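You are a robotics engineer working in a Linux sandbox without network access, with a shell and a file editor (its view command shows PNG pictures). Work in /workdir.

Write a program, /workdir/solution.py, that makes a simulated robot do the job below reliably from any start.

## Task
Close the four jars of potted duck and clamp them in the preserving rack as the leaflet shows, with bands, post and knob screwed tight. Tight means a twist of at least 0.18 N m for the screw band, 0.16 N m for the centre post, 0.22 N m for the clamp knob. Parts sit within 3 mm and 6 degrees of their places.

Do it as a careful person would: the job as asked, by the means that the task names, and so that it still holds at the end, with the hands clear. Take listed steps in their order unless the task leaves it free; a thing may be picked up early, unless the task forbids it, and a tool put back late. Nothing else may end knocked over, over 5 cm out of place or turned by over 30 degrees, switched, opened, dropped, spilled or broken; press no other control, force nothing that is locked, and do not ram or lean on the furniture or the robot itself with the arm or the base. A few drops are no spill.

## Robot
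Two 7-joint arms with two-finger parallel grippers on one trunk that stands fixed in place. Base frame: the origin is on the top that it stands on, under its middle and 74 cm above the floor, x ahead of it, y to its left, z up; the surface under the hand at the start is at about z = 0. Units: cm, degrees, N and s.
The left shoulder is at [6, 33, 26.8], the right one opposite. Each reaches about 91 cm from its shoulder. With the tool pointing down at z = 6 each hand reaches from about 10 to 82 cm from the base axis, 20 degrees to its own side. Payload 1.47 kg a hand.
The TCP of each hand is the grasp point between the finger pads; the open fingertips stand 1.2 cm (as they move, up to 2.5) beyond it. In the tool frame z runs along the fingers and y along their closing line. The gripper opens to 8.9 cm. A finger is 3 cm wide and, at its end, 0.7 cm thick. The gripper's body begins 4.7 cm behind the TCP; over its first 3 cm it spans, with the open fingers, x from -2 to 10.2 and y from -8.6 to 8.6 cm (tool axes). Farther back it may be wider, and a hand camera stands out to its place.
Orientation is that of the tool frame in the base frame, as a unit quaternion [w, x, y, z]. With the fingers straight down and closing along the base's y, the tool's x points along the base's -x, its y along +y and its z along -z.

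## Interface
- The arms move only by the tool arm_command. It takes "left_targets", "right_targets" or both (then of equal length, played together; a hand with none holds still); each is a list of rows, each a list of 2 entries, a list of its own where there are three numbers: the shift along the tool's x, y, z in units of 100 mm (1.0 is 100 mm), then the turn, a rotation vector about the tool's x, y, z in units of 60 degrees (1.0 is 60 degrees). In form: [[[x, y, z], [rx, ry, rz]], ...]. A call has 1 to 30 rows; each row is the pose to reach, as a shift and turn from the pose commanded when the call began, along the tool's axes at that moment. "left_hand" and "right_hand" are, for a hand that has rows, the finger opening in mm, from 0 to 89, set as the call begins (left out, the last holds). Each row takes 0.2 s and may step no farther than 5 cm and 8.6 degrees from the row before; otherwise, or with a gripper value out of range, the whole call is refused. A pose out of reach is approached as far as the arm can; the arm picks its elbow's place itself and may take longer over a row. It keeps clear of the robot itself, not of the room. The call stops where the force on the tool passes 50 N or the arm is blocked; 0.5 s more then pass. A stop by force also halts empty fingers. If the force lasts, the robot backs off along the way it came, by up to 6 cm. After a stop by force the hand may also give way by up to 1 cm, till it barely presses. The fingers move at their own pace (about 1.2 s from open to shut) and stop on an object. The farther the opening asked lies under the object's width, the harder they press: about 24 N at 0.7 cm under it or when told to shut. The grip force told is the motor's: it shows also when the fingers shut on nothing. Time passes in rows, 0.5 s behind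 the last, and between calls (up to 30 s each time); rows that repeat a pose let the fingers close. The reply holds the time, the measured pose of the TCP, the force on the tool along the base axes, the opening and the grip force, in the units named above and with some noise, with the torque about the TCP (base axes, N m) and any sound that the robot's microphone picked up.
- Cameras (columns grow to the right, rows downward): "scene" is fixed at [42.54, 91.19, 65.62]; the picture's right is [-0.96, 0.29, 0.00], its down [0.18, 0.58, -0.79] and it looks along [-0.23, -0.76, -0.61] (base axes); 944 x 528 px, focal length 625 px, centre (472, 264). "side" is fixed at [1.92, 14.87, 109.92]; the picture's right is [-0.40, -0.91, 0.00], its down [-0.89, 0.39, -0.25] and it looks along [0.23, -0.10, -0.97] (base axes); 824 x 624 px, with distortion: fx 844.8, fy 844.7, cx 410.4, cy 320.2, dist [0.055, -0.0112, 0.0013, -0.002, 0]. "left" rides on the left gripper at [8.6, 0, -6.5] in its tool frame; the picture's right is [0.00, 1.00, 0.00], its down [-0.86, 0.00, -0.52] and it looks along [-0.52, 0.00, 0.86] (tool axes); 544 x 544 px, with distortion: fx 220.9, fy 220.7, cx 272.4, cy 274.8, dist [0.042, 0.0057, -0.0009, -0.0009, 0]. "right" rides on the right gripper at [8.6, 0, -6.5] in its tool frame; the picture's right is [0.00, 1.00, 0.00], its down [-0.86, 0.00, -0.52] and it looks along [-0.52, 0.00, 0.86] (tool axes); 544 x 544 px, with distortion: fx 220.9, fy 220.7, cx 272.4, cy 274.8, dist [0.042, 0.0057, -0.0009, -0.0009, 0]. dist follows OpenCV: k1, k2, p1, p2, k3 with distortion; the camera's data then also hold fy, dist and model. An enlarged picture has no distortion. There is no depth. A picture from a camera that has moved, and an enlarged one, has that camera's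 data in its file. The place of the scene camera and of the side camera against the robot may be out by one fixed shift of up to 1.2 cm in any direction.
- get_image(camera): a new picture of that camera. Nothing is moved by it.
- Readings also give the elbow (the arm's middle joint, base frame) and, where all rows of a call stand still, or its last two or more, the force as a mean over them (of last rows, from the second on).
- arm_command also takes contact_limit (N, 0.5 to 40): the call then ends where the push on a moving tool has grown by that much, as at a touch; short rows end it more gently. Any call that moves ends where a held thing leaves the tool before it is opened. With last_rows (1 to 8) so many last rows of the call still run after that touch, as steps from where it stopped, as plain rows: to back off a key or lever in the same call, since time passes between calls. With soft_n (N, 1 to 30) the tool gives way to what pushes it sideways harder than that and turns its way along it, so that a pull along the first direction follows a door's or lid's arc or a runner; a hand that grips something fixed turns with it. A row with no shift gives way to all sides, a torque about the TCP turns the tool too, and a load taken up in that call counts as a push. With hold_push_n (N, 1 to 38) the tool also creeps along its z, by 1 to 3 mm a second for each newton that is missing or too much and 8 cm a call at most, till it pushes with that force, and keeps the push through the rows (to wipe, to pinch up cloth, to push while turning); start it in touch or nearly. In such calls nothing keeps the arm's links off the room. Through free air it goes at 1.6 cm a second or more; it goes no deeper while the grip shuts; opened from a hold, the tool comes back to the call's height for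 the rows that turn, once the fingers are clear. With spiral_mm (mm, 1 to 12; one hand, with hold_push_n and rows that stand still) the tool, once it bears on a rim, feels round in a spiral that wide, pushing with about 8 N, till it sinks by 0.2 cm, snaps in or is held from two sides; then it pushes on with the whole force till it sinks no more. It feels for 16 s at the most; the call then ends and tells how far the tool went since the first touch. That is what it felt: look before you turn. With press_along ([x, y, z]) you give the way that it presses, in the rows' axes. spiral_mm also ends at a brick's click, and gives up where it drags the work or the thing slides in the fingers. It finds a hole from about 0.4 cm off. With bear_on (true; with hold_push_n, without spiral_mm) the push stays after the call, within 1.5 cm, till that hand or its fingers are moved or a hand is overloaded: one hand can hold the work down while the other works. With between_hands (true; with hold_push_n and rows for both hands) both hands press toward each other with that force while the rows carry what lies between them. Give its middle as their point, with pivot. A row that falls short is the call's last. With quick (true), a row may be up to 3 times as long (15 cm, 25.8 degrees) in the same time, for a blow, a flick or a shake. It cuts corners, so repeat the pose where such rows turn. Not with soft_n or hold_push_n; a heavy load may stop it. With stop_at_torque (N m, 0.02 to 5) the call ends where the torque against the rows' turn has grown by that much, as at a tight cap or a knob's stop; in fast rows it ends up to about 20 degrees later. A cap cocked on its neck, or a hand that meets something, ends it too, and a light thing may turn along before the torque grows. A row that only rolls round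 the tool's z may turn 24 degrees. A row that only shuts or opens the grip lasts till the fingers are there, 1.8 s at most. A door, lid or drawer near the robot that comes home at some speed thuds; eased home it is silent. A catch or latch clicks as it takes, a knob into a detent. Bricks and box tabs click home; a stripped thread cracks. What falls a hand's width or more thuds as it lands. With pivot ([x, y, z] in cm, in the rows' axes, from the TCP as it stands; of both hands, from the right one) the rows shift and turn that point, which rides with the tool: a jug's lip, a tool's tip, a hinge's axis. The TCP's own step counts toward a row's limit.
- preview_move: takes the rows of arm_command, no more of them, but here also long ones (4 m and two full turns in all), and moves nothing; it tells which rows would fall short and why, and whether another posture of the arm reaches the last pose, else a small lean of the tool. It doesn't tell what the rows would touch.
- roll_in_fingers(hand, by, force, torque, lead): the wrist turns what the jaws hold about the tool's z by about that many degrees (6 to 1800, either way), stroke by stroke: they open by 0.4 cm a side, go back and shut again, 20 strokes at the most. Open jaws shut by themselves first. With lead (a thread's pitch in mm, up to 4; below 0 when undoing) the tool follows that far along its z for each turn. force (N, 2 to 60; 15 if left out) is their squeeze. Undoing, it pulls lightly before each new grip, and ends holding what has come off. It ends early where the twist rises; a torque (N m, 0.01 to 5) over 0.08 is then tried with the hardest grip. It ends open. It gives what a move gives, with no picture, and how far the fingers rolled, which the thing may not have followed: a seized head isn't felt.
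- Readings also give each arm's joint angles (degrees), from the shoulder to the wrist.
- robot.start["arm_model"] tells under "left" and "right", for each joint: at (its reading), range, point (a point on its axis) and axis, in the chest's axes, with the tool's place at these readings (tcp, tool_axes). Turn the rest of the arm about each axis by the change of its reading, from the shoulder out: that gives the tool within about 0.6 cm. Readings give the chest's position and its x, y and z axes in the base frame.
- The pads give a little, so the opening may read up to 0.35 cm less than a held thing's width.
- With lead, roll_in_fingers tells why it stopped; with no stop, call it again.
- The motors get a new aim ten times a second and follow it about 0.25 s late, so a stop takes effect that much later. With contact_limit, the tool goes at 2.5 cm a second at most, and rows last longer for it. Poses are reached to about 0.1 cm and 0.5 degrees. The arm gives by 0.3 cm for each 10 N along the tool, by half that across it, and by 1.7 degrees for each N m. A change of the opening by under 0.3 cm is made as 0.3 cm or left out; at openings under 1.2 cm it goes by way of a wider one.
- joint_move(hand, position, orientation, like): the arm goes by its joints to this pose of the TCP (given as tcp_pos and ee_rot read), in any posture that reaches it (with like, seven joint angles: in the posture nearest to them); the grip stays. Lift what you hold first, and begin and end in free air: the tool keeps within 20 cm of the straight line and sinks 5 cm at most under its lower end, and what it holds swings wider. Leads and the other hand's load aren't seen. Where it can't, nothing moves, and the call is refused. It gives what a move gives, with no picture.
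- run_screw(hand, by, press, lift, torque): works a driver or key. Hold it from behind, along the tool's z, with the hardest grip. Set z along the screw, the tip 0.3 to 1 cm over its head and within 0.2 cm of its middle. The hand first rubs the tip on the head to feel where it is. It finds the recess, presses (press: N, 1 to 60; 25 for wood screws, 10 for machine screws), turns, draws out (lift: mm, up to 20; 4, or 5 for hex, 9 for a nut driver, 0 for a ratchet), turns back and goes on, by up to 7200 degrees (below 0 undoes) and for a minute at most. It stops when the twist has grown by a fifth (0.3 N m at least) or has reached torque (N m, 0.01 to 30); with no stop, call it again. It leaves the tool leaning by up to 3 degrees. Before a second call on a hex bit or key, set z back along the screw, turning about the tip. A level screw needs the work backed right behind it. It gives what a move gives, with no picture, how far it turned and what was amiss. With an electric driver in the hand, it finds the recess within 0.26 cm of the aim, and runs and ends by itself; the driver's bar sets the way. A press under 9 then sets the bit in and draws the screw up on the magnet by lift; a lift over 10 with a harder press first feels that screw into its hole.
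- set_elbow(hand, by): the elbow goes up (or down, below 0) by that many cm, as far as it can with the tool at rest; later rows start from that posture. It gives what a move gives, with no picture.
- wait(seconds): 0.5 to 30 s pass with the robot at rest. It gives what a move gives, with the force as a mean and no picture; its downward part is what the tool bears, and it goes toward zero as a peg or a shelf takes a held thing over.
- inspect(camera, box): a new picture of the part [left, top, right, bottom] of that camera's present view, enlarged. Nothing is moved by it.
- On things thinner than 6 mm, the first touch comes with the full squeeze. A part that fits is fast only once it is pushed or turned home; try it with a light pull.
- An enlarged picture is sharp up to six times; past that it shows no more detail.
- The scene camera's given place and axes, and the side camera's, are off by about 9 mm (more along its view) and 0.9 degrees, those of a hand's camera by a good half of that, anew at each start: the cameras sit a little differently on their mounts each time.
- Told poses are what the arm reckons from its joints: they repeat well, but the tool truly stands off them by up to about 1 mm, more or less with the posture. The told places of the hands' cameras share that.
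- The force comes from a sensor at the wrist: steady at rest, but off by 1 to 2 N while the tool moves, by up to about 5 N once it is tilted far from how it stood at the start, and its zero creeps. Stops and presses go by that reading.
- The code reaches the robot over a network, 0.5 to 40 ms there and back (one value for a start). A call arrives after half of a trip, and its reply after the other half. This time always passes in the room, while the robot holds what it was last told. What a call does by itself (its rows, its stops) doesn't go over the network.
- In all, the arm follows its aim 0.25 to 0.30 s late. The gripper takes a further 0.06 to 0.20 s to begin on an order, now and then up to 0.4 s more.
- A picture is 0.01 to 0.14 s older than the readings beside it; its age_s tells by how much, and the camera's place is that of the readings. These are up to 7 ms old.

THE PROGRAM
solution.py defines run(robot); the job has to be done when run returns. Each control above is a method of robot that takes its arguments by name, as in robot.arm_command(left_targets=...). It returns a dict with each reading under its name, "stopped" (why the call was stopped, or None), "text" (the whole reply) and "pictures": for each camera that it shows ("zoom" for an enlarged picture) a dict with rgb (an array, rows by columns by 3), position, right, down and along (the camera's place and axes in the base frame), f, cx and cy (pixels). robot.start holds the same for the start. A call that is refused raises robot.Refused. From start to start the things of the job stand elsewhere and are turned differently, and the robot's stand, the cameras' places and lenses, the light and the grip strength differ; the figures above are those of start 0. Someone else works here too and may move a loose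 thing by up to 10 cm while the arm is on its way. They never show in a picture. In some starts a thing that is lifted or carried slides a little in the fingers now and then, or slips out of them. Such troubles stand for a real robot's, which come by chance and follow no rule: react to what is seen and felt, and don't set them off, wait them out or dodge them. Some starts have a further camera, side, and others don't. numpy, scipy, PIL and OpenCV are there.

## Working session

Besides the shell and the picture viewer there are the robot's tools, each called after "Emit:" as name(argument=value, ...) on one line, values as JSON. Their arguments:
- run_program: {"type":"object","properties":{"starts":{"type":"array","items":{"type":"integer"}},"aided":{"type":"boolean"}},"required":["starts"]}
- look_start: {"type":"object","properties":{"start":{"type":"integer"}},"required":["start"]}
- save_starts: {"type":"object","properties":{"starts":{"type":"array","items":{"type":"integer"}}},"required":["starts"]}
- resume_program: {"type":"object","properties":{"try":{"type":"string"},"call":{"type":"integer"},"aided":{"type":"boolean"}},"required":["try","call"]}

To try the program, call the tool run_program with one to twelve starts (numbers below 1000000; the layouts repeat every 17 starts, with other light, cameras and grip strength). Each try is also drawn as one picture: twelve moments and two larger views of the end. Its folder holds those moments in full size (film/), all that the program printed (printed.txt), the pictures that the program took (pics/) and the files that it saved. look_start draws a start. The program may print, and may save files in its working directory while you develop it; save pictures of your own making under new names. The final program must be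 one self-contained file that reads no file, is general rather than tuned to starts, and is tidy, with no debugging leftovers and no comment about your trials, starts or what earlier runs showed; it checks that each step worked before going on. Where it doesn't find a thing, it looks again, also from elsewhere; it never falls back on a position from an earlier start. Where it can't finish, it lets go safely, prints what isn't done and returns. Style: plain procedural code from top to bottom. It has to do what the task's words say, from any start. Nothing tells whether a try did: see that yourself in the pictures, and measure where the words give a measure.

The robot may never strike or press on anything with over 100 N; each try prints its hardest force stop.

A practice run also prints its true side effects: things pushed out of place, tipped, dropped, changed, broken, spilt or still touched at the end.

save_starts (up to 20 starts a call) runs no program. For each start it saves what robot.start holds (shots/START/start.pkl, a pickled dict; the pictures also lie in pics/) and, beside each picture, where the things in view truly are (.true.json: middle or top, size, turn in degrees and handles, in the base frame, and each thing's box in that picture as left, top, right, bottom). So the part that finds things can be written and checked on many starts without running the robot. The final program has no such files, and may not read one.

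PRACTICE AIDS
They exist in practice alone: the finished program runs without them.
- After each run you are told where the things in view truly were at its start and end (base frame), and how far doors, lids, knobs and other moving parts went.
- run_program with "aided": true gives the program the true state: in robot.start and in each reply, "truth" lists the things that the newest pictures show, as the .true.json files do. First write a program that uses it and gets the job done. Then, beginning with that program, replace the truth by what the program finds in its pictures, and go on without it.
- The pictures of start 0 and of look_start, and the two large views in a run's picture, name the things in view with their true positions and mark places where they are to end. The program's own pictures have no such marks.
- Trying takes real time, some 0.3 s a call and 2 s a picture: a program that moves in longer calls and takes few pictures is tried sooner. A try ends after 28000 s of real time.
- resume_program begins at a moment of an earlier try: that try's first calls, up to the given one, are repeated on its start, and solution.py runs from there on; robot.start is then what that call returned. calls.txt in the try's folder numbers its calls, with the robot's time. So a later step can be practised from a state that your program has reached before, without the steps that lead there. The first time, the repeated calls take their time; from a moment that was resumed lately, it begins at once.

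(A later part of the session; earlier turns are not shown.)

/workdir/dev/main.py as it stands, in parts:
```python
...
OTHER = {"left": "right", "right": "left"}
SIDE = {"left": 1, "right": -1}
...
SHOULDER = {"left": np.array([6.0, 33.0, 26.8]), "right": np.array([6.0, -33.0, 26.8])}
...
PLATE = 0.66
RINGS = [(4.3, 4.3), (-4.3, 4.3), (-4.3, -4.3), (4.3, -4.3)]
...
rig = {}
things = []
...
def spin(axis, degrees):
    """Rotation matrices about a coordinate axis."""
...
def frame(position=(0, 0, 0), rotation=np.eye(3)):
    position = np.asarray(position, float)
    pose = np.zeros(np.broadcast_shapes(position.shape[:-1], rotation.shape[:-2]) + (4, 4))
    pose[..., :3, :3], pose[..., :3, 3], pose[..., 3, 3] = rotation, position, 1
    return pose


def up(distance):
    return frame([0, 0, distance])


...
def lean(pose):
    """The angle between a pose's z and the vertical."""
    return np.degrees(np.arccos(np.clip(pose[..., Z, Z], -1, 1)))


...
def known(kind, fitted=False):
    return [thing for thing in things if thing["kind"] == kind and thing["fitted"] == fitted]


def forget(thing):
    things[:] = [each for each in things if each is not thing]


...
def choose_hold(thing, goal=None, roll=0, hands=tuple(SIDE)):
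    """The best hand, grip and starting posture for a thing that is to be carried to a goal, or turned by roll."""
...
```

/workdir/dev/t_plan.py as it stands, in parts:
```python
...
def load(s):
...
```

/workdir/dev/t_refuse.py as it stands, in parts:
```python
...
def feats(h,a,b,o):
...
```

```bash
cd /workdir; grep -n ">> pick_up\|<< pick_up False\|REFUSED\|put_back\|<< set_on False\|STOP.*blocked" runs/020_start9/printed.txt | cut -c1-170 | sed -n 1,80p
```

```text
162:[ 172] >> pick_up left post [39.83 43.    0.77] lean 0.3 pitch 0
224:[ 374] >> pick_up left jar [42.34 34.26  1.1 ] lean 0.3 pitch 0
260:[ 426] >> pick_up left jar [43.67 25.54  1.  ] lean 0.2 pitch 0
295:[ 476] >> pick_up left jar [31.55 32.51  0.91] lean 0.3 pitch 0
330:[ 521] >> pick_up right jar [22.29 35.32  0.74] lean 17.7 pitch 20
335:[ 531] REFUSED joint_move {'hand': 'right', 'position': [20.9, 34.2, 22.0], 'orientation': [-0.08545108317126442, 0.9654184982743144, -0.2455094404884481, -0.01975728
336:[ 531] << pick_up False
338:[ 531] >> pick_up left jar [22.29 35.32  0.74] lean 17.7 pitch 45
372:[ 579] >> pick_up left lid [ 26.2  -26.85   0.74] lean 0.5 pitch 0
407:[ 628] >> pick_up left lid [15.31 -9.72  0.12] lean 0.3 pitch 0
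442:[ 679] >> pick_up left lid [ 22.52 -20.35   0.64] lean 25.6 pitch 10
445:[ 688] REFUSED joint_move {'hand': 'left', 'position': [21.0, -20.3, 22.0], 'orientation': [0.005899811427579162, 0.9907732883911111, 0.0014943203335009976, 0.1353929
446:[ 688] << pick_up False
448:[ 688] >> pick_up left lid [ 22.36 -35.27   0.78] lean 23.8 pitch 30
450:[ 696] REFUSED joint_move {'hand': 'left', 'position': [22.3, -34.6, 22.0], 'orientation': [0.06925888941600819, 0.9875011855992167, 0.13078546185278064, -0.054219716
451:[ 696] << pick_up False
453:[ 696] >> pick_up left lid [ 22.52 -20.35   0.64] lean 25.6 pitch 10
487:[ 744] >> pick_up left lid [ 22.36 -35.27   0.78] lean 23.8 pitch 30
490:[ 749] REFUSED joint_move {'hand': 'left', 'position': [21.8, -33.7, 22.0], 'orientation': [-0.0509712955461037, -0.3546879383533791, 0.9155753795462583, -0.182537989
491:[ 749] << pick_up False
493:[ 749] >> pick_up right lid [ 22.36 -35.27   0.78] lean 23.8 pitch 20
511:[ 779] REFUSED joint_move {'hand': 'right', 'position': [39.8, -16.6, 25.0], 'orientation': [0.058688903245186934, 0.8308000883923915, -0.040521108926530026, 0.551982
512:[ 779] REFUSED joint_move {'hand': 'right', 'position': [41.5, 2.3, 22.0], 'orientation': [0.038636589421602544, 0.9560274986945507, 0.23668350633197935, -0.168818107
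513:[ 779] REFUSED joint_move {'hand': 'right', 'position': [39.3, -16.3, 25.0], 'orientation': [0.195872293275395, 0.772720757101732, 0.30783764345633263, 0.519396439670
514:[ 779] REFUSED joint_move {'hand': 'right', 'position': [40.7, 2.8, 22.0], 'orientation': [0.13342244758309643, 0.6143838201776988, 0.7697663117409775, -0.11041194361
515:[ 779] REFUSED joint_move {'hand': 'right', 'position': [41.1, 1.3, 22.0], 'orientation': [-0.09205226667646446, 0.8433740393997069, -0.5086530093413509, -0.146692624
516:[ 779] << set_on False
518:[ 779] >> put_back right
523:[ 794] << put_back 
524:[ 794] >> pick_up left lid [ 22.5  -35.26   0.69] lean 23.9 pitch 30
529:[ 806] REFUSED joint_move {'hand': 'left', 'position': [21.9, -33.8, 22.0], 'orientation': [0.18029828316977253, 0.9156962413261117, 0.3558273133708291, -0.0487836629
530:[ 806] << pick_up False
532:[ 806] >> pick_up left lid [ 22.5  -35.26   0.69] lean 23.9 pitch 30
534:[ 809] REFUSED joint_move {'hand': 'left', 'position': [22.5, -34.7, 22.0], 'orientation': [0.06658951365835682, 0.9875834736484661, 0.13214202367655606, -0.052756088
535:[ 809] << pick_up False
537:[ 809] >> pick_up left lid [ 22.5  -35.26   0.69] lean 23.9 pitch 30
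539:[ 812] REFUSED joint_move {'hand': 'left', 'position': [22.5, -34.7, 22.0], 'orientation': [-0.05275608804524463, -0.1321420236765561, 0.9875834736484661, -0.06658951
540:[ 812] << pick_up False
542:[ 812] >> pick_up right lid [ 22.5  -35.26   0.69] lean 23.9 pitch 30
551:[ 831] << pick_up False
553:[ 831] >> pick_up right lid [ 21.21 -35.3    1.4 ] lean 59.2 pitch 10
558:[ 840] << pick_up False
573:[ 842] >> pick_up right lid [ 16.26 -34.03  -0.14] lean 16.3 pitch 20
580:[ 864] << pick_up False
582:[ 864] >> pick_up left lid [ 16.62 -34.18   0.01] lean 0.0 pitch 20
586:[ 874] REFUSED joint_move {'hand': 'left', 'position': [18.0, -33.8, 22.0], 'orientation': [0.023707827093048438, 0.9756741473616981, 0.13413248419755472, -0.17177419
587:[ 874] << pick_up False
589:[ 874] >> pick_up right lid [ 16.62 -34.18   0.01] lean 0.0 pitch 30
622:[ 918] >> pick_up right band [ 33.23 -11.18   0.74] lean 0.2 pitch 0
667:[ 983] REFUSED arm_command {} row 1 steps farther than a row can; nothing moved
```

```bash
cd /workdir; sed -n 493,621p runs/020_start9/printed.txt | grep -v "TRUTH\|REFUSED" | cut -c1-230
```

```text
[ 749] >> pick_up right lid [ 22.36 -35.27   0.78] lean 23.8 pitch 20
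[ 754] joint l  [30.18, 38.49, 31.99] q [-8, -48, -7, 141, 1, 85, -37] gap 5.73 F [-0.1, 0.3, 0.0] Tz -0.01   
[ 757] joint l  [28.12, 73.9, 36.04] q [-49, -2, -12, 98, 0, 84, 1] gap 5.73 F [0.2, -0.1, -0.2] Tz -0.01   
[ 760] joint r  [36.02, -54.73, 29.99] q [-44, -55, 15, 170, -102, 20, 108] gap 3.67 F [-1.3, 1.6, -0.1] Tz 0.04   
[ 762] joint r  [21.65, -35.52, 21.98] q [-54, -39, 19, 150, -161, -67, 146] gap 3.67 F [-0.6, 0.0, -0.1] Tz 0.01   
[ 763] arm_c r {'right_hand': 61.0} [21.65, -35.52, 21.97] q [-54, -39, 19, 150, -161, -67, 146] gap 6.08 F [-0.3, -0.3, -0.1] Tz 0.01   
[ 763]   fit#187 lid [ 22.53 -35.26   0.67] lean 23.8 score 0.85 delta [ 0.1   0.01 -0.17  0.    0.   -0.  ] TRUE off [-0.16  0.06  0.04] tilt 24 yaw 171.0
[ 771] arm_c r {'contact_limit': 6} [21.77, -35.55, 5.7] q [-56, -16, 26, 165, -154, -30, 139] gap 6.08 F [-0.3, -0.4, -0.1] Tz 0.02   
[ 771]   fit#188 lid [ 22.5  -35.26   0.69] lean 23.9 score 0.77 delta [-0.01  0.    0.03  0.36 -0.13 -0.  ] TRUE off [-0.14  0.06  0.02] tilt 24 yaw 171.0
[ 771]   fit#189 lid [ 22.48 -35.25   0.66] lean 23.7 score 0.74 delta [  0.48  -0.02   0.1   -0.92 -23.68   0.  ] TRUE off [-0.12  0.05  0.05] tilt 24 yaw 171.0
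[ 772] arm_c r {'contact_limit': 6} [21.77, -35.57, 5.71] q [-56, -15, 25, 165, -154, -30, 138] gap 6.08 F [-0.3, -0.5, 0.2] Tz 0.01   
[ 774] arm_c r {'contact_limit': 5} [21.92, -35.46, 3.67] q [-56, -9, 26, 166, -154, -24, 138] gap 6.08 F [-0.6, -0.5, 0.1] Tz 0.01   
[ 776] arm_c r {'right_hand': 37.0} [21.93, -35.45, 3.69] q [-56, -10, 26, 166, -154, -24, 138] gap 4.45 F [-0.4, -0.4, 0.3] Tz 0.01   
[ 777] arm_c r  [21.92, -35.46, 5.7] q [-56, -15, 26, 165, -154, -30, 139] gap 4.45 F [-0.5, -0.3, -0.3] Tz 0.01   
[ 779] arm_c r  [21.98, -35.44, 22.02] q [-55, -38, 20, 150, -160, -67, 146] gap 4.45 F [-0.4, -0.4, -0.2] Tz 0.01   
[ 779]   fit#190 lid [ 22.51 -35.23  18.98] lean 23.7 score 0.69 delta [ 0.06 -0.03 -0.04  0.35 -0.06 -0.  ] TRUE off [-0.05  0.03  0.02] tilt 24 yaw 171.0
[ 779] << pick_up True
[ 779] >> set_on right
[ 779] << set_on False
[ 779] >> put_back right
[ 787] arm_c r {'contact_limit': 5} [21.97, -35.48, 5.69] q [-55, -15, 26, 165, -154, -30, 139] gap 4.45 F [-0.3, -0.4, -0.5] Tz 0.01   
[ 792] arm_c r {'contact_limit': 4} [22.0, -35.52, 3.8] q [-56, -10, 26, 165, -154, -24, 138] gap 4.45 F [-0.5, -0.5, 0.3] Tz 0.01  STOP stopped in row 21 (right hand): the force on the tool changed by as much as was asked; the co
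[ 793] arm_c r {'right_hand': 57.0} [22.0, -35.51, 3.79] q [-56, -10, 26, 165, -154, -24, 138] gap 5.73 F [-0.3, -0.3, 0.0] Tz 0.01   
[ 794] arm_c r  [21.8, -35.72, 5.81] q [-56, -15, 25, 165, -154, -30, 138] gap 5.73 F [-0.6, -0.2, -0.2] Tz 0.0   
[ 794] << put_back 
[ 794] >> pick_up left lid [ 22.5  -35.26   0.69] lean 23.9 pitch 30
[ 798] arm_c r  [21.7, -35.75, 22.03] q [-56, -38, 20, 150, -160, -68, 143] gap 5.73 F [-0.1, -0.3, -0.3] Tz 0.01   
[ 800] joint r  [35.95, -54.86, 29.99] q [-51, -56, 21, 169, -99, 16, 105] gap 5.73 F [-1.4, 1.9, 0.0] Tz 0.02   
[ 803] joint r  [28.02, -74.04, 36.0] q [-78, -2, 16, 98, 1, 84, 0] gap 5.73 F [-0.5, -0.4, -0.1] Tz 0.0   
[ 806] joint l  [25.06, 20.06, 31.95] q [21, -61, 11, 148, 6, 83, 78] gap 5.73 F [0.1, 0.5, 0.3] Tz -0.03   
[ 806] << pick_up False
[ 806] >> pick_up left lid [ 22.5  -35.26   0.69] lean 23.9 pitch 30
[ 809] joint r  [28.01, -73.99, 35.97] q [-78, -2, 16, 98, 1, 84, 0] gap 5.73 F [-0.3, -0.3, -0.1] Tz 0.01   
[ 809] << pick_up False
[ 809] >> pick_up left lid [ 22.5  -35.26   0.69] lean 23.9 pitch 30
[ 812] joint r  [28.01, -73.99, 35.98] q [-78, -2, 16, 98, 1, 84, 0] gap 5.73 F [-0.2, -0.4, 0.1] Tz 0.0   
[ 812] << pick_up False
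[ 812] >> pick_up right lid [ 22.5  -35.26   0.69] lean 23.9 pitch 30
[ 817] joint l  [28.11, 73.93, 36.03] q [-50, -2, -12, 98, 0, 85, 1] gap 5.73 F [0.0, 0.2, -0.1] Tz -0.02   
[ 819] joint r  [30.01, -53.84, 37.96] q [-51, -69, -14, 166, 55, 48, 1] gap 5.73 F [-1.0, 1.3, -0.2] Tz -0.14   
[ 822] joint r  [21.9, -33.76, 22.02] q [35, -27, -2, 150, 159, -69, 1] gap 5.73 F [-0.5, 0.4, -0.2] Tz 0.01   
[ 823] arm_c r {'right_hand': 61.0} [21.91, -33.76, 22.01] q [35, -27, -2, 150, 159, -69, 1] gap 6.12 F [-0.5, 0.1, 0.1] Tz 0.02   
[ 823]   fit#191 lid [ 22.4  -35.19   0.79] lean 23.9 score 0.75 delta [-0.05  0.07  0.13  0.   -0.   -0.  ] TRUE off [-0.04 -0.01 -0.08] tilt 24 yaw 174.0
[ 831] arm_c r {'contact_limit': 6} [21.78, -33.67, 5.52] q [51, 0, -11, 162, 148, -35, 28] gap 6.12 F [-0.4, 0.5, -0.3] Tz 0.02   
[ 831]   fit#192 lid [ 23.16 -35.58   0.57] lean 35.5 score 0.07 delta [  0.59  -0.42  -0.51   0.76 -11.59  -0.  ] TRUE off [-6.18  1.4  -0.4 ] tilt 0 yaw -174.0
[ 831]   fit#193 lid [ 21.21 -35.3    1.4 ] lean 59.2 score 0.43 delta [-0.67 -0.09  0.72  2.16 59.19  0.  ] TRUE off [-5.17  1.1  -1.03] tilt 0 yaw -174.0
[ 831] << pick_up False
[ 831] >> pick_up right lid [ 21.21 -35.3    1.4 ] lean 59.2 pitch 10
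[ 835] arm_c r  [21.82, -33.81, 22.0] q [52, -29, -14, 151, 154, -72, 9] gap 6.12 F [-0.9, 0.6, -0.2] Tz 0.03   
[ 840] joint r  [25.22, -35.5, 22.0] q [-6, -9, 0, 133, -2, 106, 159] gap 6.12 F [-0.3, -1.6, -0.2] Tz -0.18   
[ 840] arm_c r {'right_hand': 61.0} [25.22, -35.51, 22.0] q [-6, -9, 0, 133, -2, 106, 159] gap 6.12 F [-0.2, -1.8, -0.4] Tz -0.2   
[ 840]   fit#194 lid [ 21.01 -36.21   1.38] lean 59.2 score 0.11 delta [-0.12 -0.9  -0.19  0.   -0.    0.  ] TRUE off [-4.96  2.01 -1.01] tilt 0 yaw -174.0
[ 840] << pick_up False
[ 842] arm_c r  [25.15, -35.51, 28.07] q [-10, -13, 4, 126, -1, 116, 158] gap 6.12 F [0.2, -1.6, -0.3] Tz -0.18   
[ 842] >> look_around right ['lid']
[ 842]   fit#195 lid [ 16.26 -34.03  -0.14] lean 16.3 score 0.76 delta [ 0.07 -0.02  0.48  0.46  0.35 -0.  ] TRUE off [ 0.16 -0.11  0.21] tilt 0 yaw -174.0
[ 842]   fit#196 lid [ 16.3  -34.02  -0.1 ] lean 14.9 score 0.74 delta [-0.11  0.05  0.53  6.14 13.59  0.  ] TRUE off [ 0.15 -0.11  0.17] tilt 0 yaw -174.0
[ 842]   fit#197 lid [11.04 26.36  0.41] lean 31.3 score 0.52 delta [-0.16  0.08 -0.11 -0.87  2.81  0.  ] TRUE off [ 21.73 -15.86   6.94] tilt 0 yaw -93.0
[ 842]   fit#198 lid [10.82 26.09  0.4 ] lean 30.6 score 0.47 delta [  0.02  -0.83   0.02 -28.72 -10.66   0.  ] TRUE off [ 21.91 -15.59   6.94] tilt 0 yaw -93.0
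[ 842]   fit#199 lid [10.24 25.92  0.58] lean 31.6 score 0.49 delta [ 0.38  0.01  0.03  0.49 -1.49  0.  ] TRUE off [ 22.55 -15.4    6.76] tilt 0 yaw -93.0
[ 842]   fit#200 lid [10.2  25.98  0.53] lean 31.4 score 0.44 delta [  0.64  -0.51   0.26 -27.2  -15.7   -0.  ] TRUE off [ 22.59 -15.47   6.82] tilt 0 yaw -93.0
[ 842]   fit#201 lid [ 4.41 27.19  1.12] lean 31.6 score 0.35 delta [ 0.2   0.02 -0.27  1.08 -5.49  0.  ] TRUE off [ 28.12 -16.73   6.23] tilt 0 yaw -93.0
[ 842]   fit#202 lid [ 3.41 27.18  1.62] lean 38.4 score 0.27 delta [ -1.05  -0.89   0.45 -34.55  16.72   0.  ] TRUE off [ 28.99 -16.73   5.77] tilt 0 yaw -93.0
[ 842]   fit#203 lid [ 0.03 29.71  0.87] lean 31.0 score 0.35 delta [-0.39 -0.01 -0.06 -0.23  0.29  0.  ] TRUE off [ 32.51 -19.24   6.48] tilt 0 yaw -93.0
[ 842]   fit#204 lid [ 0.21 29.83  0.76] lean 28.8 score 0.29 delta [ -0.31  -0.57   0.06 -28.46   4.45  -0.  ] TRUE off [ 32.33 -19.34   6.57] tilt 0 yaw -93.0
[ 842] << look_around 
[ 842] >> pick_up right lid [ 16.26 -34.03  -0.14] lean 16.3 pitch 20
[ 855] joint r  [18.83, -34.82, 22.05] q [-8, -36, -4, 151, 1, 102, 4] gap 6.12 F [0.2, -1.7, -0.2] Tz -0.13   
[ 856] arm_c r {'right_hand': 61.0} [18.84, -34.82, 22.05] q [-8, -36, -4, 151, 1, 102, 4] gap 6.12 F [0.1, -1.6, 0.0] Tz -0.12   
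[ 856]   fit#205 lid [ 16.34 -34.04   0.14] lean 16.3 score 0.52 delta [-0.    0.02  0.29 -0.   -0.   -0.  ] TRUE off [ 0.09 -0.1  -0.07] tilt 0 yaw -174.0
[ 864] arm_c r {'contact_limit': 6} [18.88, -34.8, 4.36] q [-8, -10, -4, 165, 2, 61, 2] gap 6.12 F [0.1, -1.5, -0.3] Tz -0.11   
[ 864]   fit#206 lid [ 16.59 -34.17   0.  ] lean 0.1 score 0.82 delta [  0.28  -0.14  -0.06  -5.1  -15.43   0.  ] TRUE off [ 0.01 -0.03  0.05] tilt 0 yaw -174.0
[ 864]   fit#207 lid [ 16.62 -34.18   0.01] lean 0.0 score 0.85 delta [-0.06 -0.03 -0.08 -0.   -0.03 -0.  ] TRUE off [-0.02 -0.02  0.04] tilt 0 yaw -174.0
[ 864] << pick_up False
[ 864] >> pick_up left lid [ 16.62 -34.18   0.01] lean 0.0 pitch 20
[ 868] arm_c r  [18.94, -34.79, 22.01] q [-8, -36, -4, 151, 1, 102, 4] gap 6.12 F [-0.2, -1.6, -0.3] Tz -0.13   
[ 871] joint r  [28.08, -73.93, 35.96] q [-82, -3, 20, 98, 1, 84, 0] gap 6.12 F [-0.6, -0.3, 0.0] Tz 0.01   
[ 874] joint l  [23.08, 20.06, 32.07] q [16, -57, 7, 144, 13, 91, 58] gap 5.73 F [0.1, 0.1, -0.1] Tz -0.03   
[ 874] << pick_up False
[ 874] >> pick_up right lid [ 16.62 -34.18   0.01] lean 0.0 pitch 30
[ 880] joint l  [28.02, 73.94, 35.98] q [-49, -2, -12, 98, 0, 84, 1] gap 5.73 F [0.2, 0.2, -0.1] Tz -0.03   
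[ 883] joint r  [18.67, -34.71, 21.96] q [-10, -44, -1, 154, 1, 100, 4] gap 6.12 F [-0.1, -1.3, -0.4] Tz -0.09   
[ 884] arm_c r {'right_hand': 61.0} [18.67, -34.7, 21.96] q [-10, -44, -1, 154, 1, 100, 4] gap 6.12 F [0.0, -1.2, -0.1] Tz -0.08   
[ 884]   fit#208 lid [ 16.61 -34.13   0.03] lean 0.0 score 0.93 delta [-0.01  0.05  0.02  0.   -0.   -0.  ] TRUE off [-0.01 -0.07  0.02] tilt 0 yaw -174.0
[ 891] arm_c r {'contact_limit': 6} [18.54, -34.68, 4.67] q [-9, -19, -2, 171, 2, 59, 3] gap 6.12 F [0.0, -1.5, -0.2] Tz -0.09   
[ 891]   fit#209 lid [ 16.61 -34.17   0.01] lean 0.1 score 0.87 delta [ 0.   -0.04 -0.02  0.08  0.1  -0.  ] TRUE off [-0.01 -0.03  0.04] tilt 0 yaw -174.0
[ 891]   fit#210 lid [ 16.61 -34.17   0.01] lean 0.1 score 0.87 delta [ 0.   -0.04 -0.02  0.08  0.07 -0.  ] TRUE off [-0.01 -0.03  0.04] tilt 0 yaw -174.0
[ 893] arm_c r {'contact_limit': 6} [18.62, -34.69, 4.58] q [-9, -19, -2, 171, 2, 58, 3] gap 6.12 F [0.2, -1.4, -0.2] Tz -0.08   
[ 895] arm_c r {'contact_limit': 5} [17.64, -34.44, 2.83] q [-9, -16, -2, 173, 2, 53, 2] gap 6.12 F [0.2, -1.5, -0.3] Tz -0.1   
[ 897] arm_c r {'right_hand': 37.0} [17.64, -34.43, 2.83] q [-9, -16, -2, 173, 2, 53, 2] gap 4.45 F [0.3, -1.3, 0.0] Tz -0.09   
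[ 898] arm_c r  [17.61, -34.42, 4.84] q [-9, -22, -2, 173, 2, 60, 3] gap 4.45 F [0.1, -1.5, -0.3] Tz -0.1   
[ 900] arm_c r  [17.57, -34.35, 21.99] q [-9, -46, -2, 155, 1, 101, 4] gap 4.45 F [0.2, -1.4, -0.5] Tz -0.09   
[ 900]   fit#211 lid [ 16.48 -34.05  19.13] lean 0.3 score 0.77 delta [ 0.08 -0.01 -0.06 -0.22 -0.06 -0.  ] TRUE off [ 0.02 -0.04  0.02] tilt 0 yaw -174.0
[ 900] << pick_up True
[ 900] >> set_on right
[ 904] joint r  [41.58, 2.7, 22.0] q [43, 35, 3, 69, 0, 106, 3] gap 4.45 F [-0.1, -0.6, -0.5] Tz -0.03   
[ 904]   fit#212 lid [40.79  1.94 19.15] lean 0.6 score 0.76 delta [-0.02  0.01  0.01  0.29  0.12  0.  ] TRUE off [-0.09  0.06 -0.  ] tilt 0 yaw -117.0
[ 904]   fit#213 jar [40.95  2.09  0.68] lean 0.0 score 0.77 delta [ 0.    0.16  0.02 -0.   -0.    0.  ] TRUE off [-0.15  0.01  0.02] tilt 0 yaw -52.0
[ 910] arm_c r {'contact_limit': 6} [41.73, 2.95, 12.25] q [42, 39, 3, 79, 0, 92, 3] gap 4.45 F [-0.3, -0.2, -0.3] Tz 0.0   
[ 910]   fit#214 lid [40.96  2.24  9.41] lean 0.5 score 0.76 delta [-0.04  0.02  0.01 -0.21 -0.21 -0.  ] TRUE off [-0.06  0.06  0.04] tilt 1 yaw -117.0
[ 910] >> lower_onto right goal [40.95  2.09  7.24]
[ 911] arm_c r {'contact_limit': 5} [41.75, 2.79, 11.09] q [42, 40, 3, 80, -1, 91, 3] gap 4.45 F [-0.4, -0.2, -0.4] Tz 0.01   
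[ 912] arm_c r {'contact_limit': 5} [41.73, 2.81, 11.24] q [42, 39, 3, 80, -1, 91, 3] gap 4.45 F [-0.2, -0.1, -0.4] Tz 0.0   
[ 916] arm_c r {'contact_limit': 4} [41.68, 2.81, 10.12] q [42, 40, 3, 81, -1, 89, 3] gap 4.45 F [-0.1, -0.6, 0.3] Tz -0.02  STOP stopped in row 14 (right hand): the force on the tool changed by as much as was asked; the commanded
[ 916] << lower_onto True
[ 916] arm_c r {'right_hand': 57.0} [41.68, 2.81, 10.11] q [42, 40, 3, 81, -1, 89, 3] gap 5.73 F [-0.4, -0.2, -0.3] Tz 0.01   
[ 918] arm_c r  [42.4, 3.52, 11.91] q [42, 41, 3, 76, -1, 93, 3] gap 5.73 F [-0.5, -0.2, 0.0] Tz 0.0   
[ 918]   fit#215 lid [40.95  2.14  7.3 ] lean 0.1 score 0.80 delta [ 0.04  0.02  0.05 -0.07  0.05 -0.  ] TRUE off [-0.15 -0.04 -0.05] tilt 0 yaw -117.0
[ 918]   fit#216 lid [40.93  2.12  7.29] lean 0.1 score 0.81 delta [ 0.01  0.04  0.04 -0.05  0.01 -0.  ] TRUE off [-0.13 -0.02 -0.04] tilt 0 yaw -117.0
[ 918] << set_on True
[ 918] << install 
[ 918] >> install band
```

View /workdir/runs/020_start9/film.png

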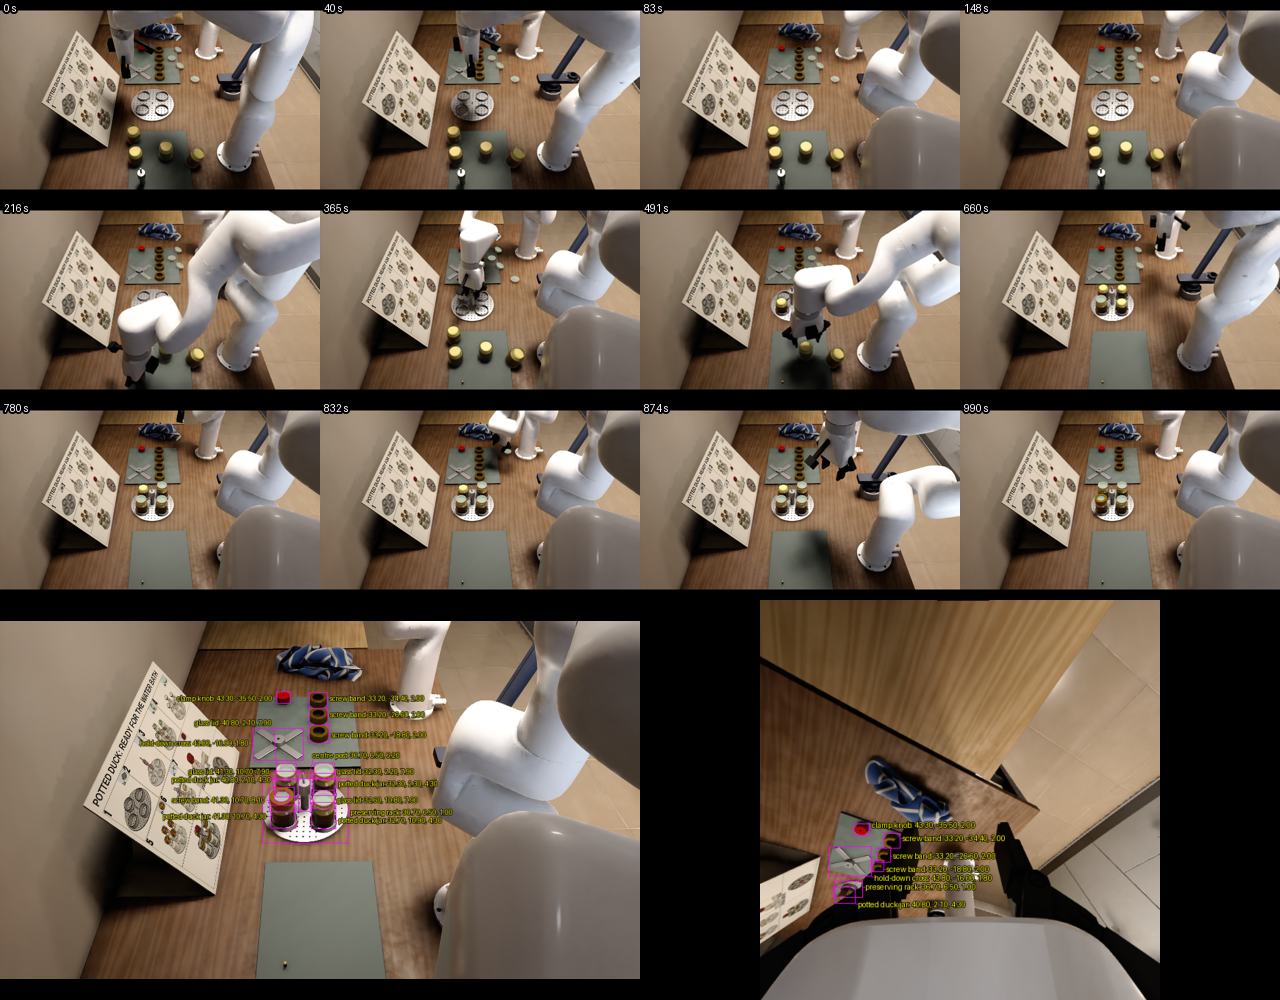

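```bash
cd /workdir; grep -n "left the tool\|heard\|>> pick_up\|<< pick_up False\|<< set_on\|>> install\|put_back\|spiral" runs/020_start7/printed.txt | cut -c1-210 | sed -n 1,75p
```

```text
155:[ 174] >> install post
156:[ 174] >> pick_up left post [39.82 58.2   0.78] lean 0.8 pitch 0
187:[ 238] << set_on True
235:[ 400] >> install jar
236:[ 400] >> pick_up left jar [36.13 40.56  1.04] lean 0.1 pitch 0
269:[ 453] << set_on True
271:[ 453] >> install jar
272:[ 453] >> pick_up left jar [29.03 62.13  0.81] lean 17.2 pitch 0
304:[ 506] << set_on True
306:[ 506] >> install jar
307:[ 506] >> pick_up left jar [28.65 49.26  0.97] lean 0.2 pitch 0
339:[ 553] << set_on True
341:[ 553] >> install jar
342:[ 553] >> pick_up left jar [38.72 50.94  1.06] lean 0.1 pitch 0
374:[ 601] << set_on True
376:[ 601] >> install lid
377:[ 601] >> pick_up left lid [ 25.96 -15.56   0.82] lean 0.4 pitch 0
409:[ 649] << set_on True
411:[ 649] >> install lid
412:[ 649] >> pick_up left lid [25.84 -3.95  0.98] lean 0.2 pitch 0
430:[ 683] joint l  [36.27, 23.47, 22.3] q [16, -30, 1, 146, 1, 64, 138] gap 3.72 F [-0.7, -1.2, 0.5] Tz 0.0  STOP stopped (left hand): the held thing left the tool; the commanded pose is now the measured one h
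433:[ 688] << set_on False
442:[ 689] >> pick_up left lid [  8.71 -15.96   0.49] lean 1.0 pitch 10
473:[ 741] << set_on True
475:[ 741] >> install lid
476:[ 741] >> pick_up right lid [11.7   1.02  0.65] lean 1.7 pitch 20
503:[ 802] arm_c r {'hold_push_n': 6, 'spiral_mm': 3, 'press_along': [0.34595093049236525, 0.00031804866144521937, 0.9382525526405536]} [36.01, 18.38, 11.82] q [60, 21, -1, 116, 15, 25, 149] gap 4.39 F [-0.3, 1
517:[ 832] arm_c r {'hold_push_n': 6, 'spiral_mm': 3, 'press_along': [0.3324235709704554, 0.0026293863899284065, 0.9431265322269663]} [37.23, 19.33, 11.83] q [53, 47, 2, 65, 11, 83, 35] gap 4.39 F [-0.9, 2.7, 4
531:[ 862] arm_c r {'hold_push_n': 6, 'spiral_mm': 3, 'press_along': [0.3249328890585679, 0.0025705039666913954, 0.945733583054662]} [36.3, 19.62, 11.79] q [64, 49, 0, 61, -8, 87, -26] gap 4.39 F [1.1, 0.5, 5.0
536:[ 864] << set_on False
538:[ 864] >> put_back right
544:[ 881] << put_back 
545:[ 881] >> pick_up left lid [11.46  0.92 -0.04] lean 0.4 pitch 20
574:[ 946] arm_c l {'hold_push_n': 6, 'spiral_mm': 3, 'press_along': [0.33824360057383646, 0.006966014685814578, 0.9410328056503896]} [37.02, 19.39, 11.53] q [19, -4, -4, 141, 16, 58, 36] gap 4.39 F [-1.2, 0.3,
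589:[ 977] arm_c l {'hold_push_n': 6, 'spiral_mm': 3, 'press_along': [0.33190105910980394, 0.005934373981529073, 0.9432955370228558]} [36.54, 18.18, 11.51] q [29, -4, 4, 140, -14, 59, -30] gap 4.39 F [1.0, 0.4,
604:[1008] arm_c l {'hold_push_n': 6, 'spiral_mm': 3, 'press_along': [0.32475106628771977, 0.006639564770733158, 0.9457762214840486]} [35.54, 18.39, 11.52] q [28, -22, 5, 162, -28, 34, -93] gap 4.39 F [1.1, 0.4
609:[1009] << set_on False
611:[1009] >> put_back left
618:[1027] << put_back 
619:[1027] >> pick_up right lid [11.32  0.9  -0.03] lean 0.2 pitch 20
647:[1091] arm_c r {'hold_push_n': 6, 'spiral_mm': 3, 'press_along': [0.3371141651163256, -0.004036888115385383, 0.9414551201264277]} [35.57, 19.18, 11.52] q [65, 26, 1, 104, -26, 43, -98] gap 4.39 F [-1.4, 1.2
661:[1123] arm_c r {'hold_push_n': 6, 'spiral_mm': 3, 'press_along': [0.32987068051727786, 0.005123979504081999, 0.9440122239511041]} [36.88, 18.29, 11.53] q [51, 30, 3, 98, 23, 52, 83] gap 4.39 F [1.1, 1.2, 4.
675:[1154] arm_c r {'hold_push_n': 6, 'spiral_mm': 3, 'press_along': [0.3227263362756099, 0.008408790426300078, 0.946454966766876]} [35.93, 19.64, 11.9] q [65, 37, 2, 83, -20, 68, -62] gap 4.39 F [-1.0, 1.5, 3.
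680:[1156] << set_on False
682:[1156] >> put_back right
688:[1174] << put_back 
689:[1174] >> pick_up left lid [11.44  1.08 -0.05] lean 0.3 pitch 10
718:[1237] arm_c l {'hold_push_n': 6, 'spiral_mm': 3, 'press_along': [0.17922068309506262, -0.014751348556122243, 0.9836982995139897]} [36.23, 19.33, 11.55] q [21, -19, -1, 158, 15, 38, 100] gap 4.39 F [-0.4, -
733:[1268] arm_c l {'hold_push_n': 6, 'spiral_mm': 3, 'press_along': [0.1740957139111237, -0.014259607320358768, 0.9846254851449082]} [35.55, 19.07, 11.56] q [17, -24, 9, 164, 12, 31, 152] gap 4.39 F [0.2, -0.5
748:[1301] arm_c l {'hold_push_n': 6, 'spiral_mm': 3, 'press_along': [0.1699395974430218, -0.01126207025586791, 0.9853901252775246]} [35.8, 18.36, 11.56] q [26, -15, 6, 153, -12, 44, -78] gap 4.39 F [-0.5, 1.8,
753:[1303] << set_on False
755:[1303] >> put_back left
762:[1323] << put_back 
763:[1323] >> pick_up right lid [11.46  1.08 -0.05] lean 0.4 pitch 20
777:[1354] arm_c r  [11.65, 1.86, 4.99] q [8, 38, 74, 132, -37, 66, -144] gap 3.64 F [-0.9, 0.6, -1.1] Tz 0.05  STOP stopped in row 4 (right hand): the held thing left the tool; the commanded pose is now the me
779:[1355] << pick_up False
788:[1356] >> pick_up right lid [11.52  1.14  0.07] lean 0.5 pitch 20
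813:[1417] arm_c r {'hold_push_n': 6, 'spiral_mm': 3, 'press_along': [0.3452674300623278, -0.006203797651833598, 0.9384838382374255]} [36.32, 18.4, 11.5] q [56, 21, 3, 116, 14, 25, 149] gap 4.44 F [-1.8, 1.4, 5
827:[1448] arm_c r {'hold_push_n': 6, 'spiral_mm': 3, 'press_along': [0.3337219417087438, -0.00410938359246113, 0.9426626006099086]} [37.13, 19.33, 11.51] q [54, 48, 0, 64, 11, 84, 35] gap 4.44 F [-1.6, 2.1, 3.
841:[1479] arm_c r {'hold_push_n': 6, 'spiral_mm': 3, 'press_along': [0.3183958654097224, -0.0008463664766844292, 0.9479574655825972]} [36.48, 19.72, 11.49] q [61, 49, 4, 61, -11, 86, -25] gap 4.44 F [-1.9, 1.6
846:[1481] << set_on False
848:[1481] >> put_back right
854:[1498] << put_back 
855:[1498] >> pick_up left lid [11.36  1.19 -0.01] lean 0.4 pitch 20
884:[1562] arm_c l {'hold_push_n': 6, 'spiral_mm': 3, 'press_along': [0.38643828366593336, -0.0007483375002125961, 0.9223149640487861]} [37.04, 18.81, 11.91] q [22, 1, -3, 134, 8, 67, 16] gap 4.39 F [0.4, -0.5,
899:[1593] arm_c l {'hold_push_n': 6, 'spiral_mm': 3, 'press_along': [0.36972354012772, -0.0008808279782996364, 0.9291413929093347]} [36.4, 18.31, 11.92] q [26, -5, 10, 142, -19, 59, -40] gap 4.39 F [-1.8, 1.9,
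914:[1625] arm_c l {'hold_push_n': 6, 'spiral_mm': 3, 'press_along': [0.37418755803156917, -0.0010245573592033985, 0.9273524797489835]} [36.41, 19.49, 11.92] q [22, -16, -9, 155, 28, 45, 69] gap 4.39 F [0.1, -0
919:[1626] << set_on False
921:[1626] >> put_back left
928:[1645] << put_back 
929:[1645] >> pick_up right lid [11.35  1.13 -0.  ] lean 0.1 pitch 20
957:[1707] arm_c r {'hold_push_n': 6, 'spiral_mm': 3, 'press_along': [0.33699380919519545, 0.0029003770490163725, 0.9415023953113906]} [35.36, 18.84, 11.53] q [66, 26, -1, 105, -26, 43, -98] gap 4.39 F [0.0, 0.
971:[1739] arm_c r {'hold_push_n': 6, 'spiral_mm': 3, 'press_along': [0.33246607693231395, 0.0058119521274466734, 0.9430973061681943]} [37.03, 18.55, 11.51] q [54, 30, -1, 96, 25, 53, 81] gap 4.39 F [-2.3, 1.9,
985:[1770] arm_c r {'hold_push_n': 6, 'spiral_mm': 3, 'press_along': [0.32426025322735846, 0.0007321947638071757, 0.9459676273888853]} [35.82, 19.39, 11.51] q [62, 37, 6, 84, -23, 68, -60] gap 4.39 F [-0.3, 0.1
990:[1772] << set_on False
```

View /workdir/runs/020_start7/film.png

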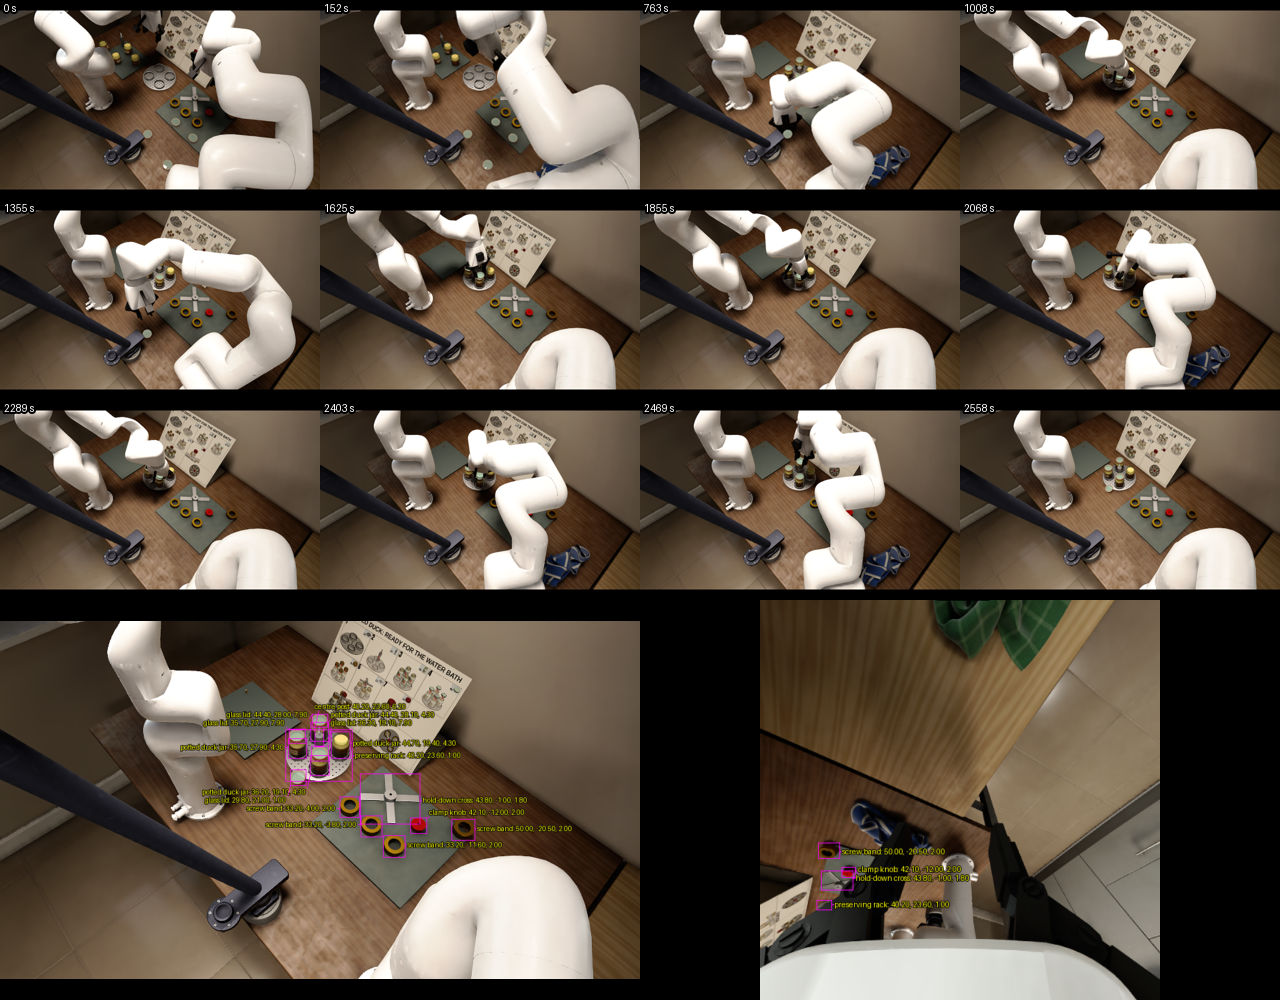

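```bash
cd /workdir; cp dev/main.py dev/main_020.py; cat > dev/t_lid.py <<'EOF'
import sys; sys.path.insert(0,'dev')
from t_plan import *
from t_refuse import feats
def show(s, extra=None):
    rack=load(s)
    for j in known('jar'): forget(j)
    jars=[]
    for x,y in RINGS:
        jars.append(dict(kind='jar',pose=rack['pose']@frame([x,y,PLATE]),score=1,fitted=True,failures=[])); things.append(jars[-1])
    p=known('post')[0] if known('post') else None
    if p: p['pose']=rack['pose']@up(PLATE); p['fitted']=True
    lids=known('lid')
    if extra is not None:
        for l in lids: forget(l)
        lids=[dict(kind='lid',pose=extra,score=1,fitted=False,failures=[])]; things.append(lids[0])
    for l in lids:
        c=l['pose'][:2,3]
        if min(norm(c-SHOULDER['left'][:2]),norm(c-SHOULDER['right'][:2]))>20 and norm(c)>14: continue
        print(s,c,end=' ')
        for hand in SIDE:
            cost,plan=choose_hold(l,jars[2]['pose']@up(6.56),hands=(hand,))
            if plan is None: print('|',hand[0],'none',end=' '); continue
            _,grip,q=plan; o=rig['parked'][OTHER[hand]]; F=feats(hand,q,q,o)
            print('| %s c%.1f p%.0f q%s oth %.1f self %.1f mast %.1f'%(hand[0],cost,180-lean(grip),q.round().astype(int).tolist(),F[5],F[8],F[3]),end=' ')
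        print()
if __name__=='__main__':
    for s in map(int,sys.argv[1:]): show(s)
    for yaw in (0,90,180,270): show(9,frame([22.4,-35.2,0.7],spin(Z,yaw)@spin(Y,24)))
EOF
sed -i 's/^rows=\[\]/rows=[]\nif __name__!="__main__": glob.glob=(lambda g: lambda p,**k: [] if p.startswith("runs") else g(p,**k))(glob.glob)/' dev/t_refuse.py
time OMP_NUM_THREADS=1 python3 dev/t_lid.py 0 2 6 10 12 13 15 7
```

```text
0 [  1.3 -19.5] | l c10.2 p10 q[17, 30, 86, 114, -30, 58, -18] oth 3.4 self 40.1 mast 5.8 | r c12.8 p30 q[116, -37, 7, 150, -5, 96, -17] oth 34.8 self 7.0 mast 8.9 
2 [ 13.5 -15.7] | l c4.5 p0 q[71, 5, 11, 113, -1, 63, -85] oth 7.1 self 35.9 mast 6.0 | r c9.1 p20 q[67, -36, 2, 148, -1, 88, -5] oth 30.4 self 12.3 mast 12.5 
2 [ 17.3 -23.6] | l c6.1 p0 q[81, 21, -3, 91, 1, 68, 80] oth 3.9 self 44.4 mast 7.1 | r c11.7 p30 q[43, -34, 0, 148, -2, 96, -4] oth 40.2 self 8.7 mast 21.4 
6 [  8.3 -16.9] | l c7.1 p10 q[77, 9, 6, 107, 9, 67, 68] oth 2.9 self 37.2 mast 5.7 | r c11.3 p30 q[77, -31, -3, 146, 4, 95, 10] oth 28.0 self 9.6 mast 9.7 
6 [ 15.9 -24.8] | l c6.3 p10 q[77, 17, 0, 99, 9, 58, 128] oth 3.8 self 44.0 mast 8.5 | r c12.3 p30 q[39, -38, 1, 151, 0, 98, 0] oth 42.2 self 7.3 mast 21.8 
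10 [ 18.2 -18.2] | l c4.3 p0 q[74, 11, 3, 105, -1, 64, 149] oth 7.9 self 37.7 mast 8.6 | r c9.2 p20 q[51, -36, 2, 148, -1, 88, -5] oth 35.9 self 12.6 mast 17.9 
10 [ 17.  -28.7] | l c7.0 p10 q[75, 31, 1, 76, 10, 73, 89] oth 3.0 self 49.1 mast 9.5 | r c13.8 p30 q[22, -41, -3, 152, 0, 99, 4] oth 49.0 self 6.0 mast 28.0 
12 [ 1.1 18.1] | l c12.1 p30 q[111, -33, 6, 147, -3, 95, -13] oth 31.7 self 8.8 mast 5.9 | r c12.0 p20 q[6, 26, 89, 119, -10, 51, -58] oth 3.4 self 37.1 mast 6.9 
12 [10.8  3.6] | l c9.4 p20 q[68, -28, -3, 145, 18, 72, 60] oth 24.4 self 17.2 mast 10.3 | r c9.2 p20 q[81, -5, -8, 123, 13, 78, 37] oth 15.6 self 27.6 mast 10.1 
13 [ 2.8 -9.8] | l c10.6 p10 q[9, 45, 100, 116, -35, 81, 74] oth 8.2 self 32.7 mast 6.4 | r c10.4 p0 q[150, -66, -38, 155, -34, 86, -118] oth 31.4 self 8.4 mast 5.2 
13 [ 12.9 -23.9] | l c7.4 p10 q[82, 14, -1, 103, 8, 56, 134] oth 2.4 self 41.9 mast 6.4 | r c14.8 p30 q[53, -42, 2, 153, 0, 99, -4] oth 36.8 self 5.7 mast 17.8 
15 [ 8.3 -5.4] | l c9.5 p20 q[97, -2, -19, 119, 12, 79, 35] oth 12.6 self 29.5 mast 7.4 | r c10.1 p20 q[70, -31, -2, 147, 18, 74, -124] oth 25.1 self 15.5 mast 5.3 
15 [ 15.9 -21.7] | l c6.1 p10 q[76, 9, 2, 110, 5, 52, 154] oth 5.8 self 38.4 mast 7.8 | r c12.2 p30 q[53, -33, -4, 147, -1, 96, 2] oth 37.7 self 9.4 mast 18.9 
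7 [  8.4 -16.3] | l c7.1 p10 q[71, 9, 12, 107, 8, 68, -118] oth 3.3 self 37.1 mast 5.9 | r c11.1 p20 q[78, -41, 0, 151, 2, 90, 6] oth 30.1 self 10.1 mast 8.8 
7 [11.4  0.9] | l c9.0 p20 q[76, -10, -3, 128, 9, 80, 24] oth 18.6 self 24.3 mast 8.5 | r c9.0 p20 q[77, -7, -4, 125, 9, 80, 26] oth 17.5 self 25.9 mast 9.1 
9 [ 22.4 -35.2] | l c7.9 p20 q[74, 51, -1, 44, 7, 82, 59] oth 6.3 self 57.0 mast 8.4 | r c4.5 p0 q[-6, -36, 2, 148, -1, 91, -5] oth 52.2 self 10.5 mast 25.2 
9 [ 22.4 -35.2] | l c4.1 p0 q[75, 26, -1, 92, 10, 39, -22] oth 3.2 self 52.1 mast 9.5 | r c12.3 p20 q[39, -39, 5, 156, -24, 97, -28] oth 41.3 self 5.7 mast 21.5 
9 [ 22.4 -35.2] | l c9.2 p30 q[72, 45, 5, 55, 4, 74, 88] oth 6.1 self 55.7 mast 9.4 | r c18.5 p20 q[-52, -38, 18, 150, -161, -67, 148] oth 40.9 self 4.6 mast 13.9 
9 [ 22.4 -35.2] | l c9.7 p30 q[73, 55, -1, 37, 9, 86, 149] oth 4.5 self 54.7 mast 8.5 | r c10.6 p10 q[-43, -42, -4, 155, 19, 94, 26] oth 43.2 self 7.1 mast 16.3 
real	1m31.448s
user	1m30.031s
sys	0m0.571s
```

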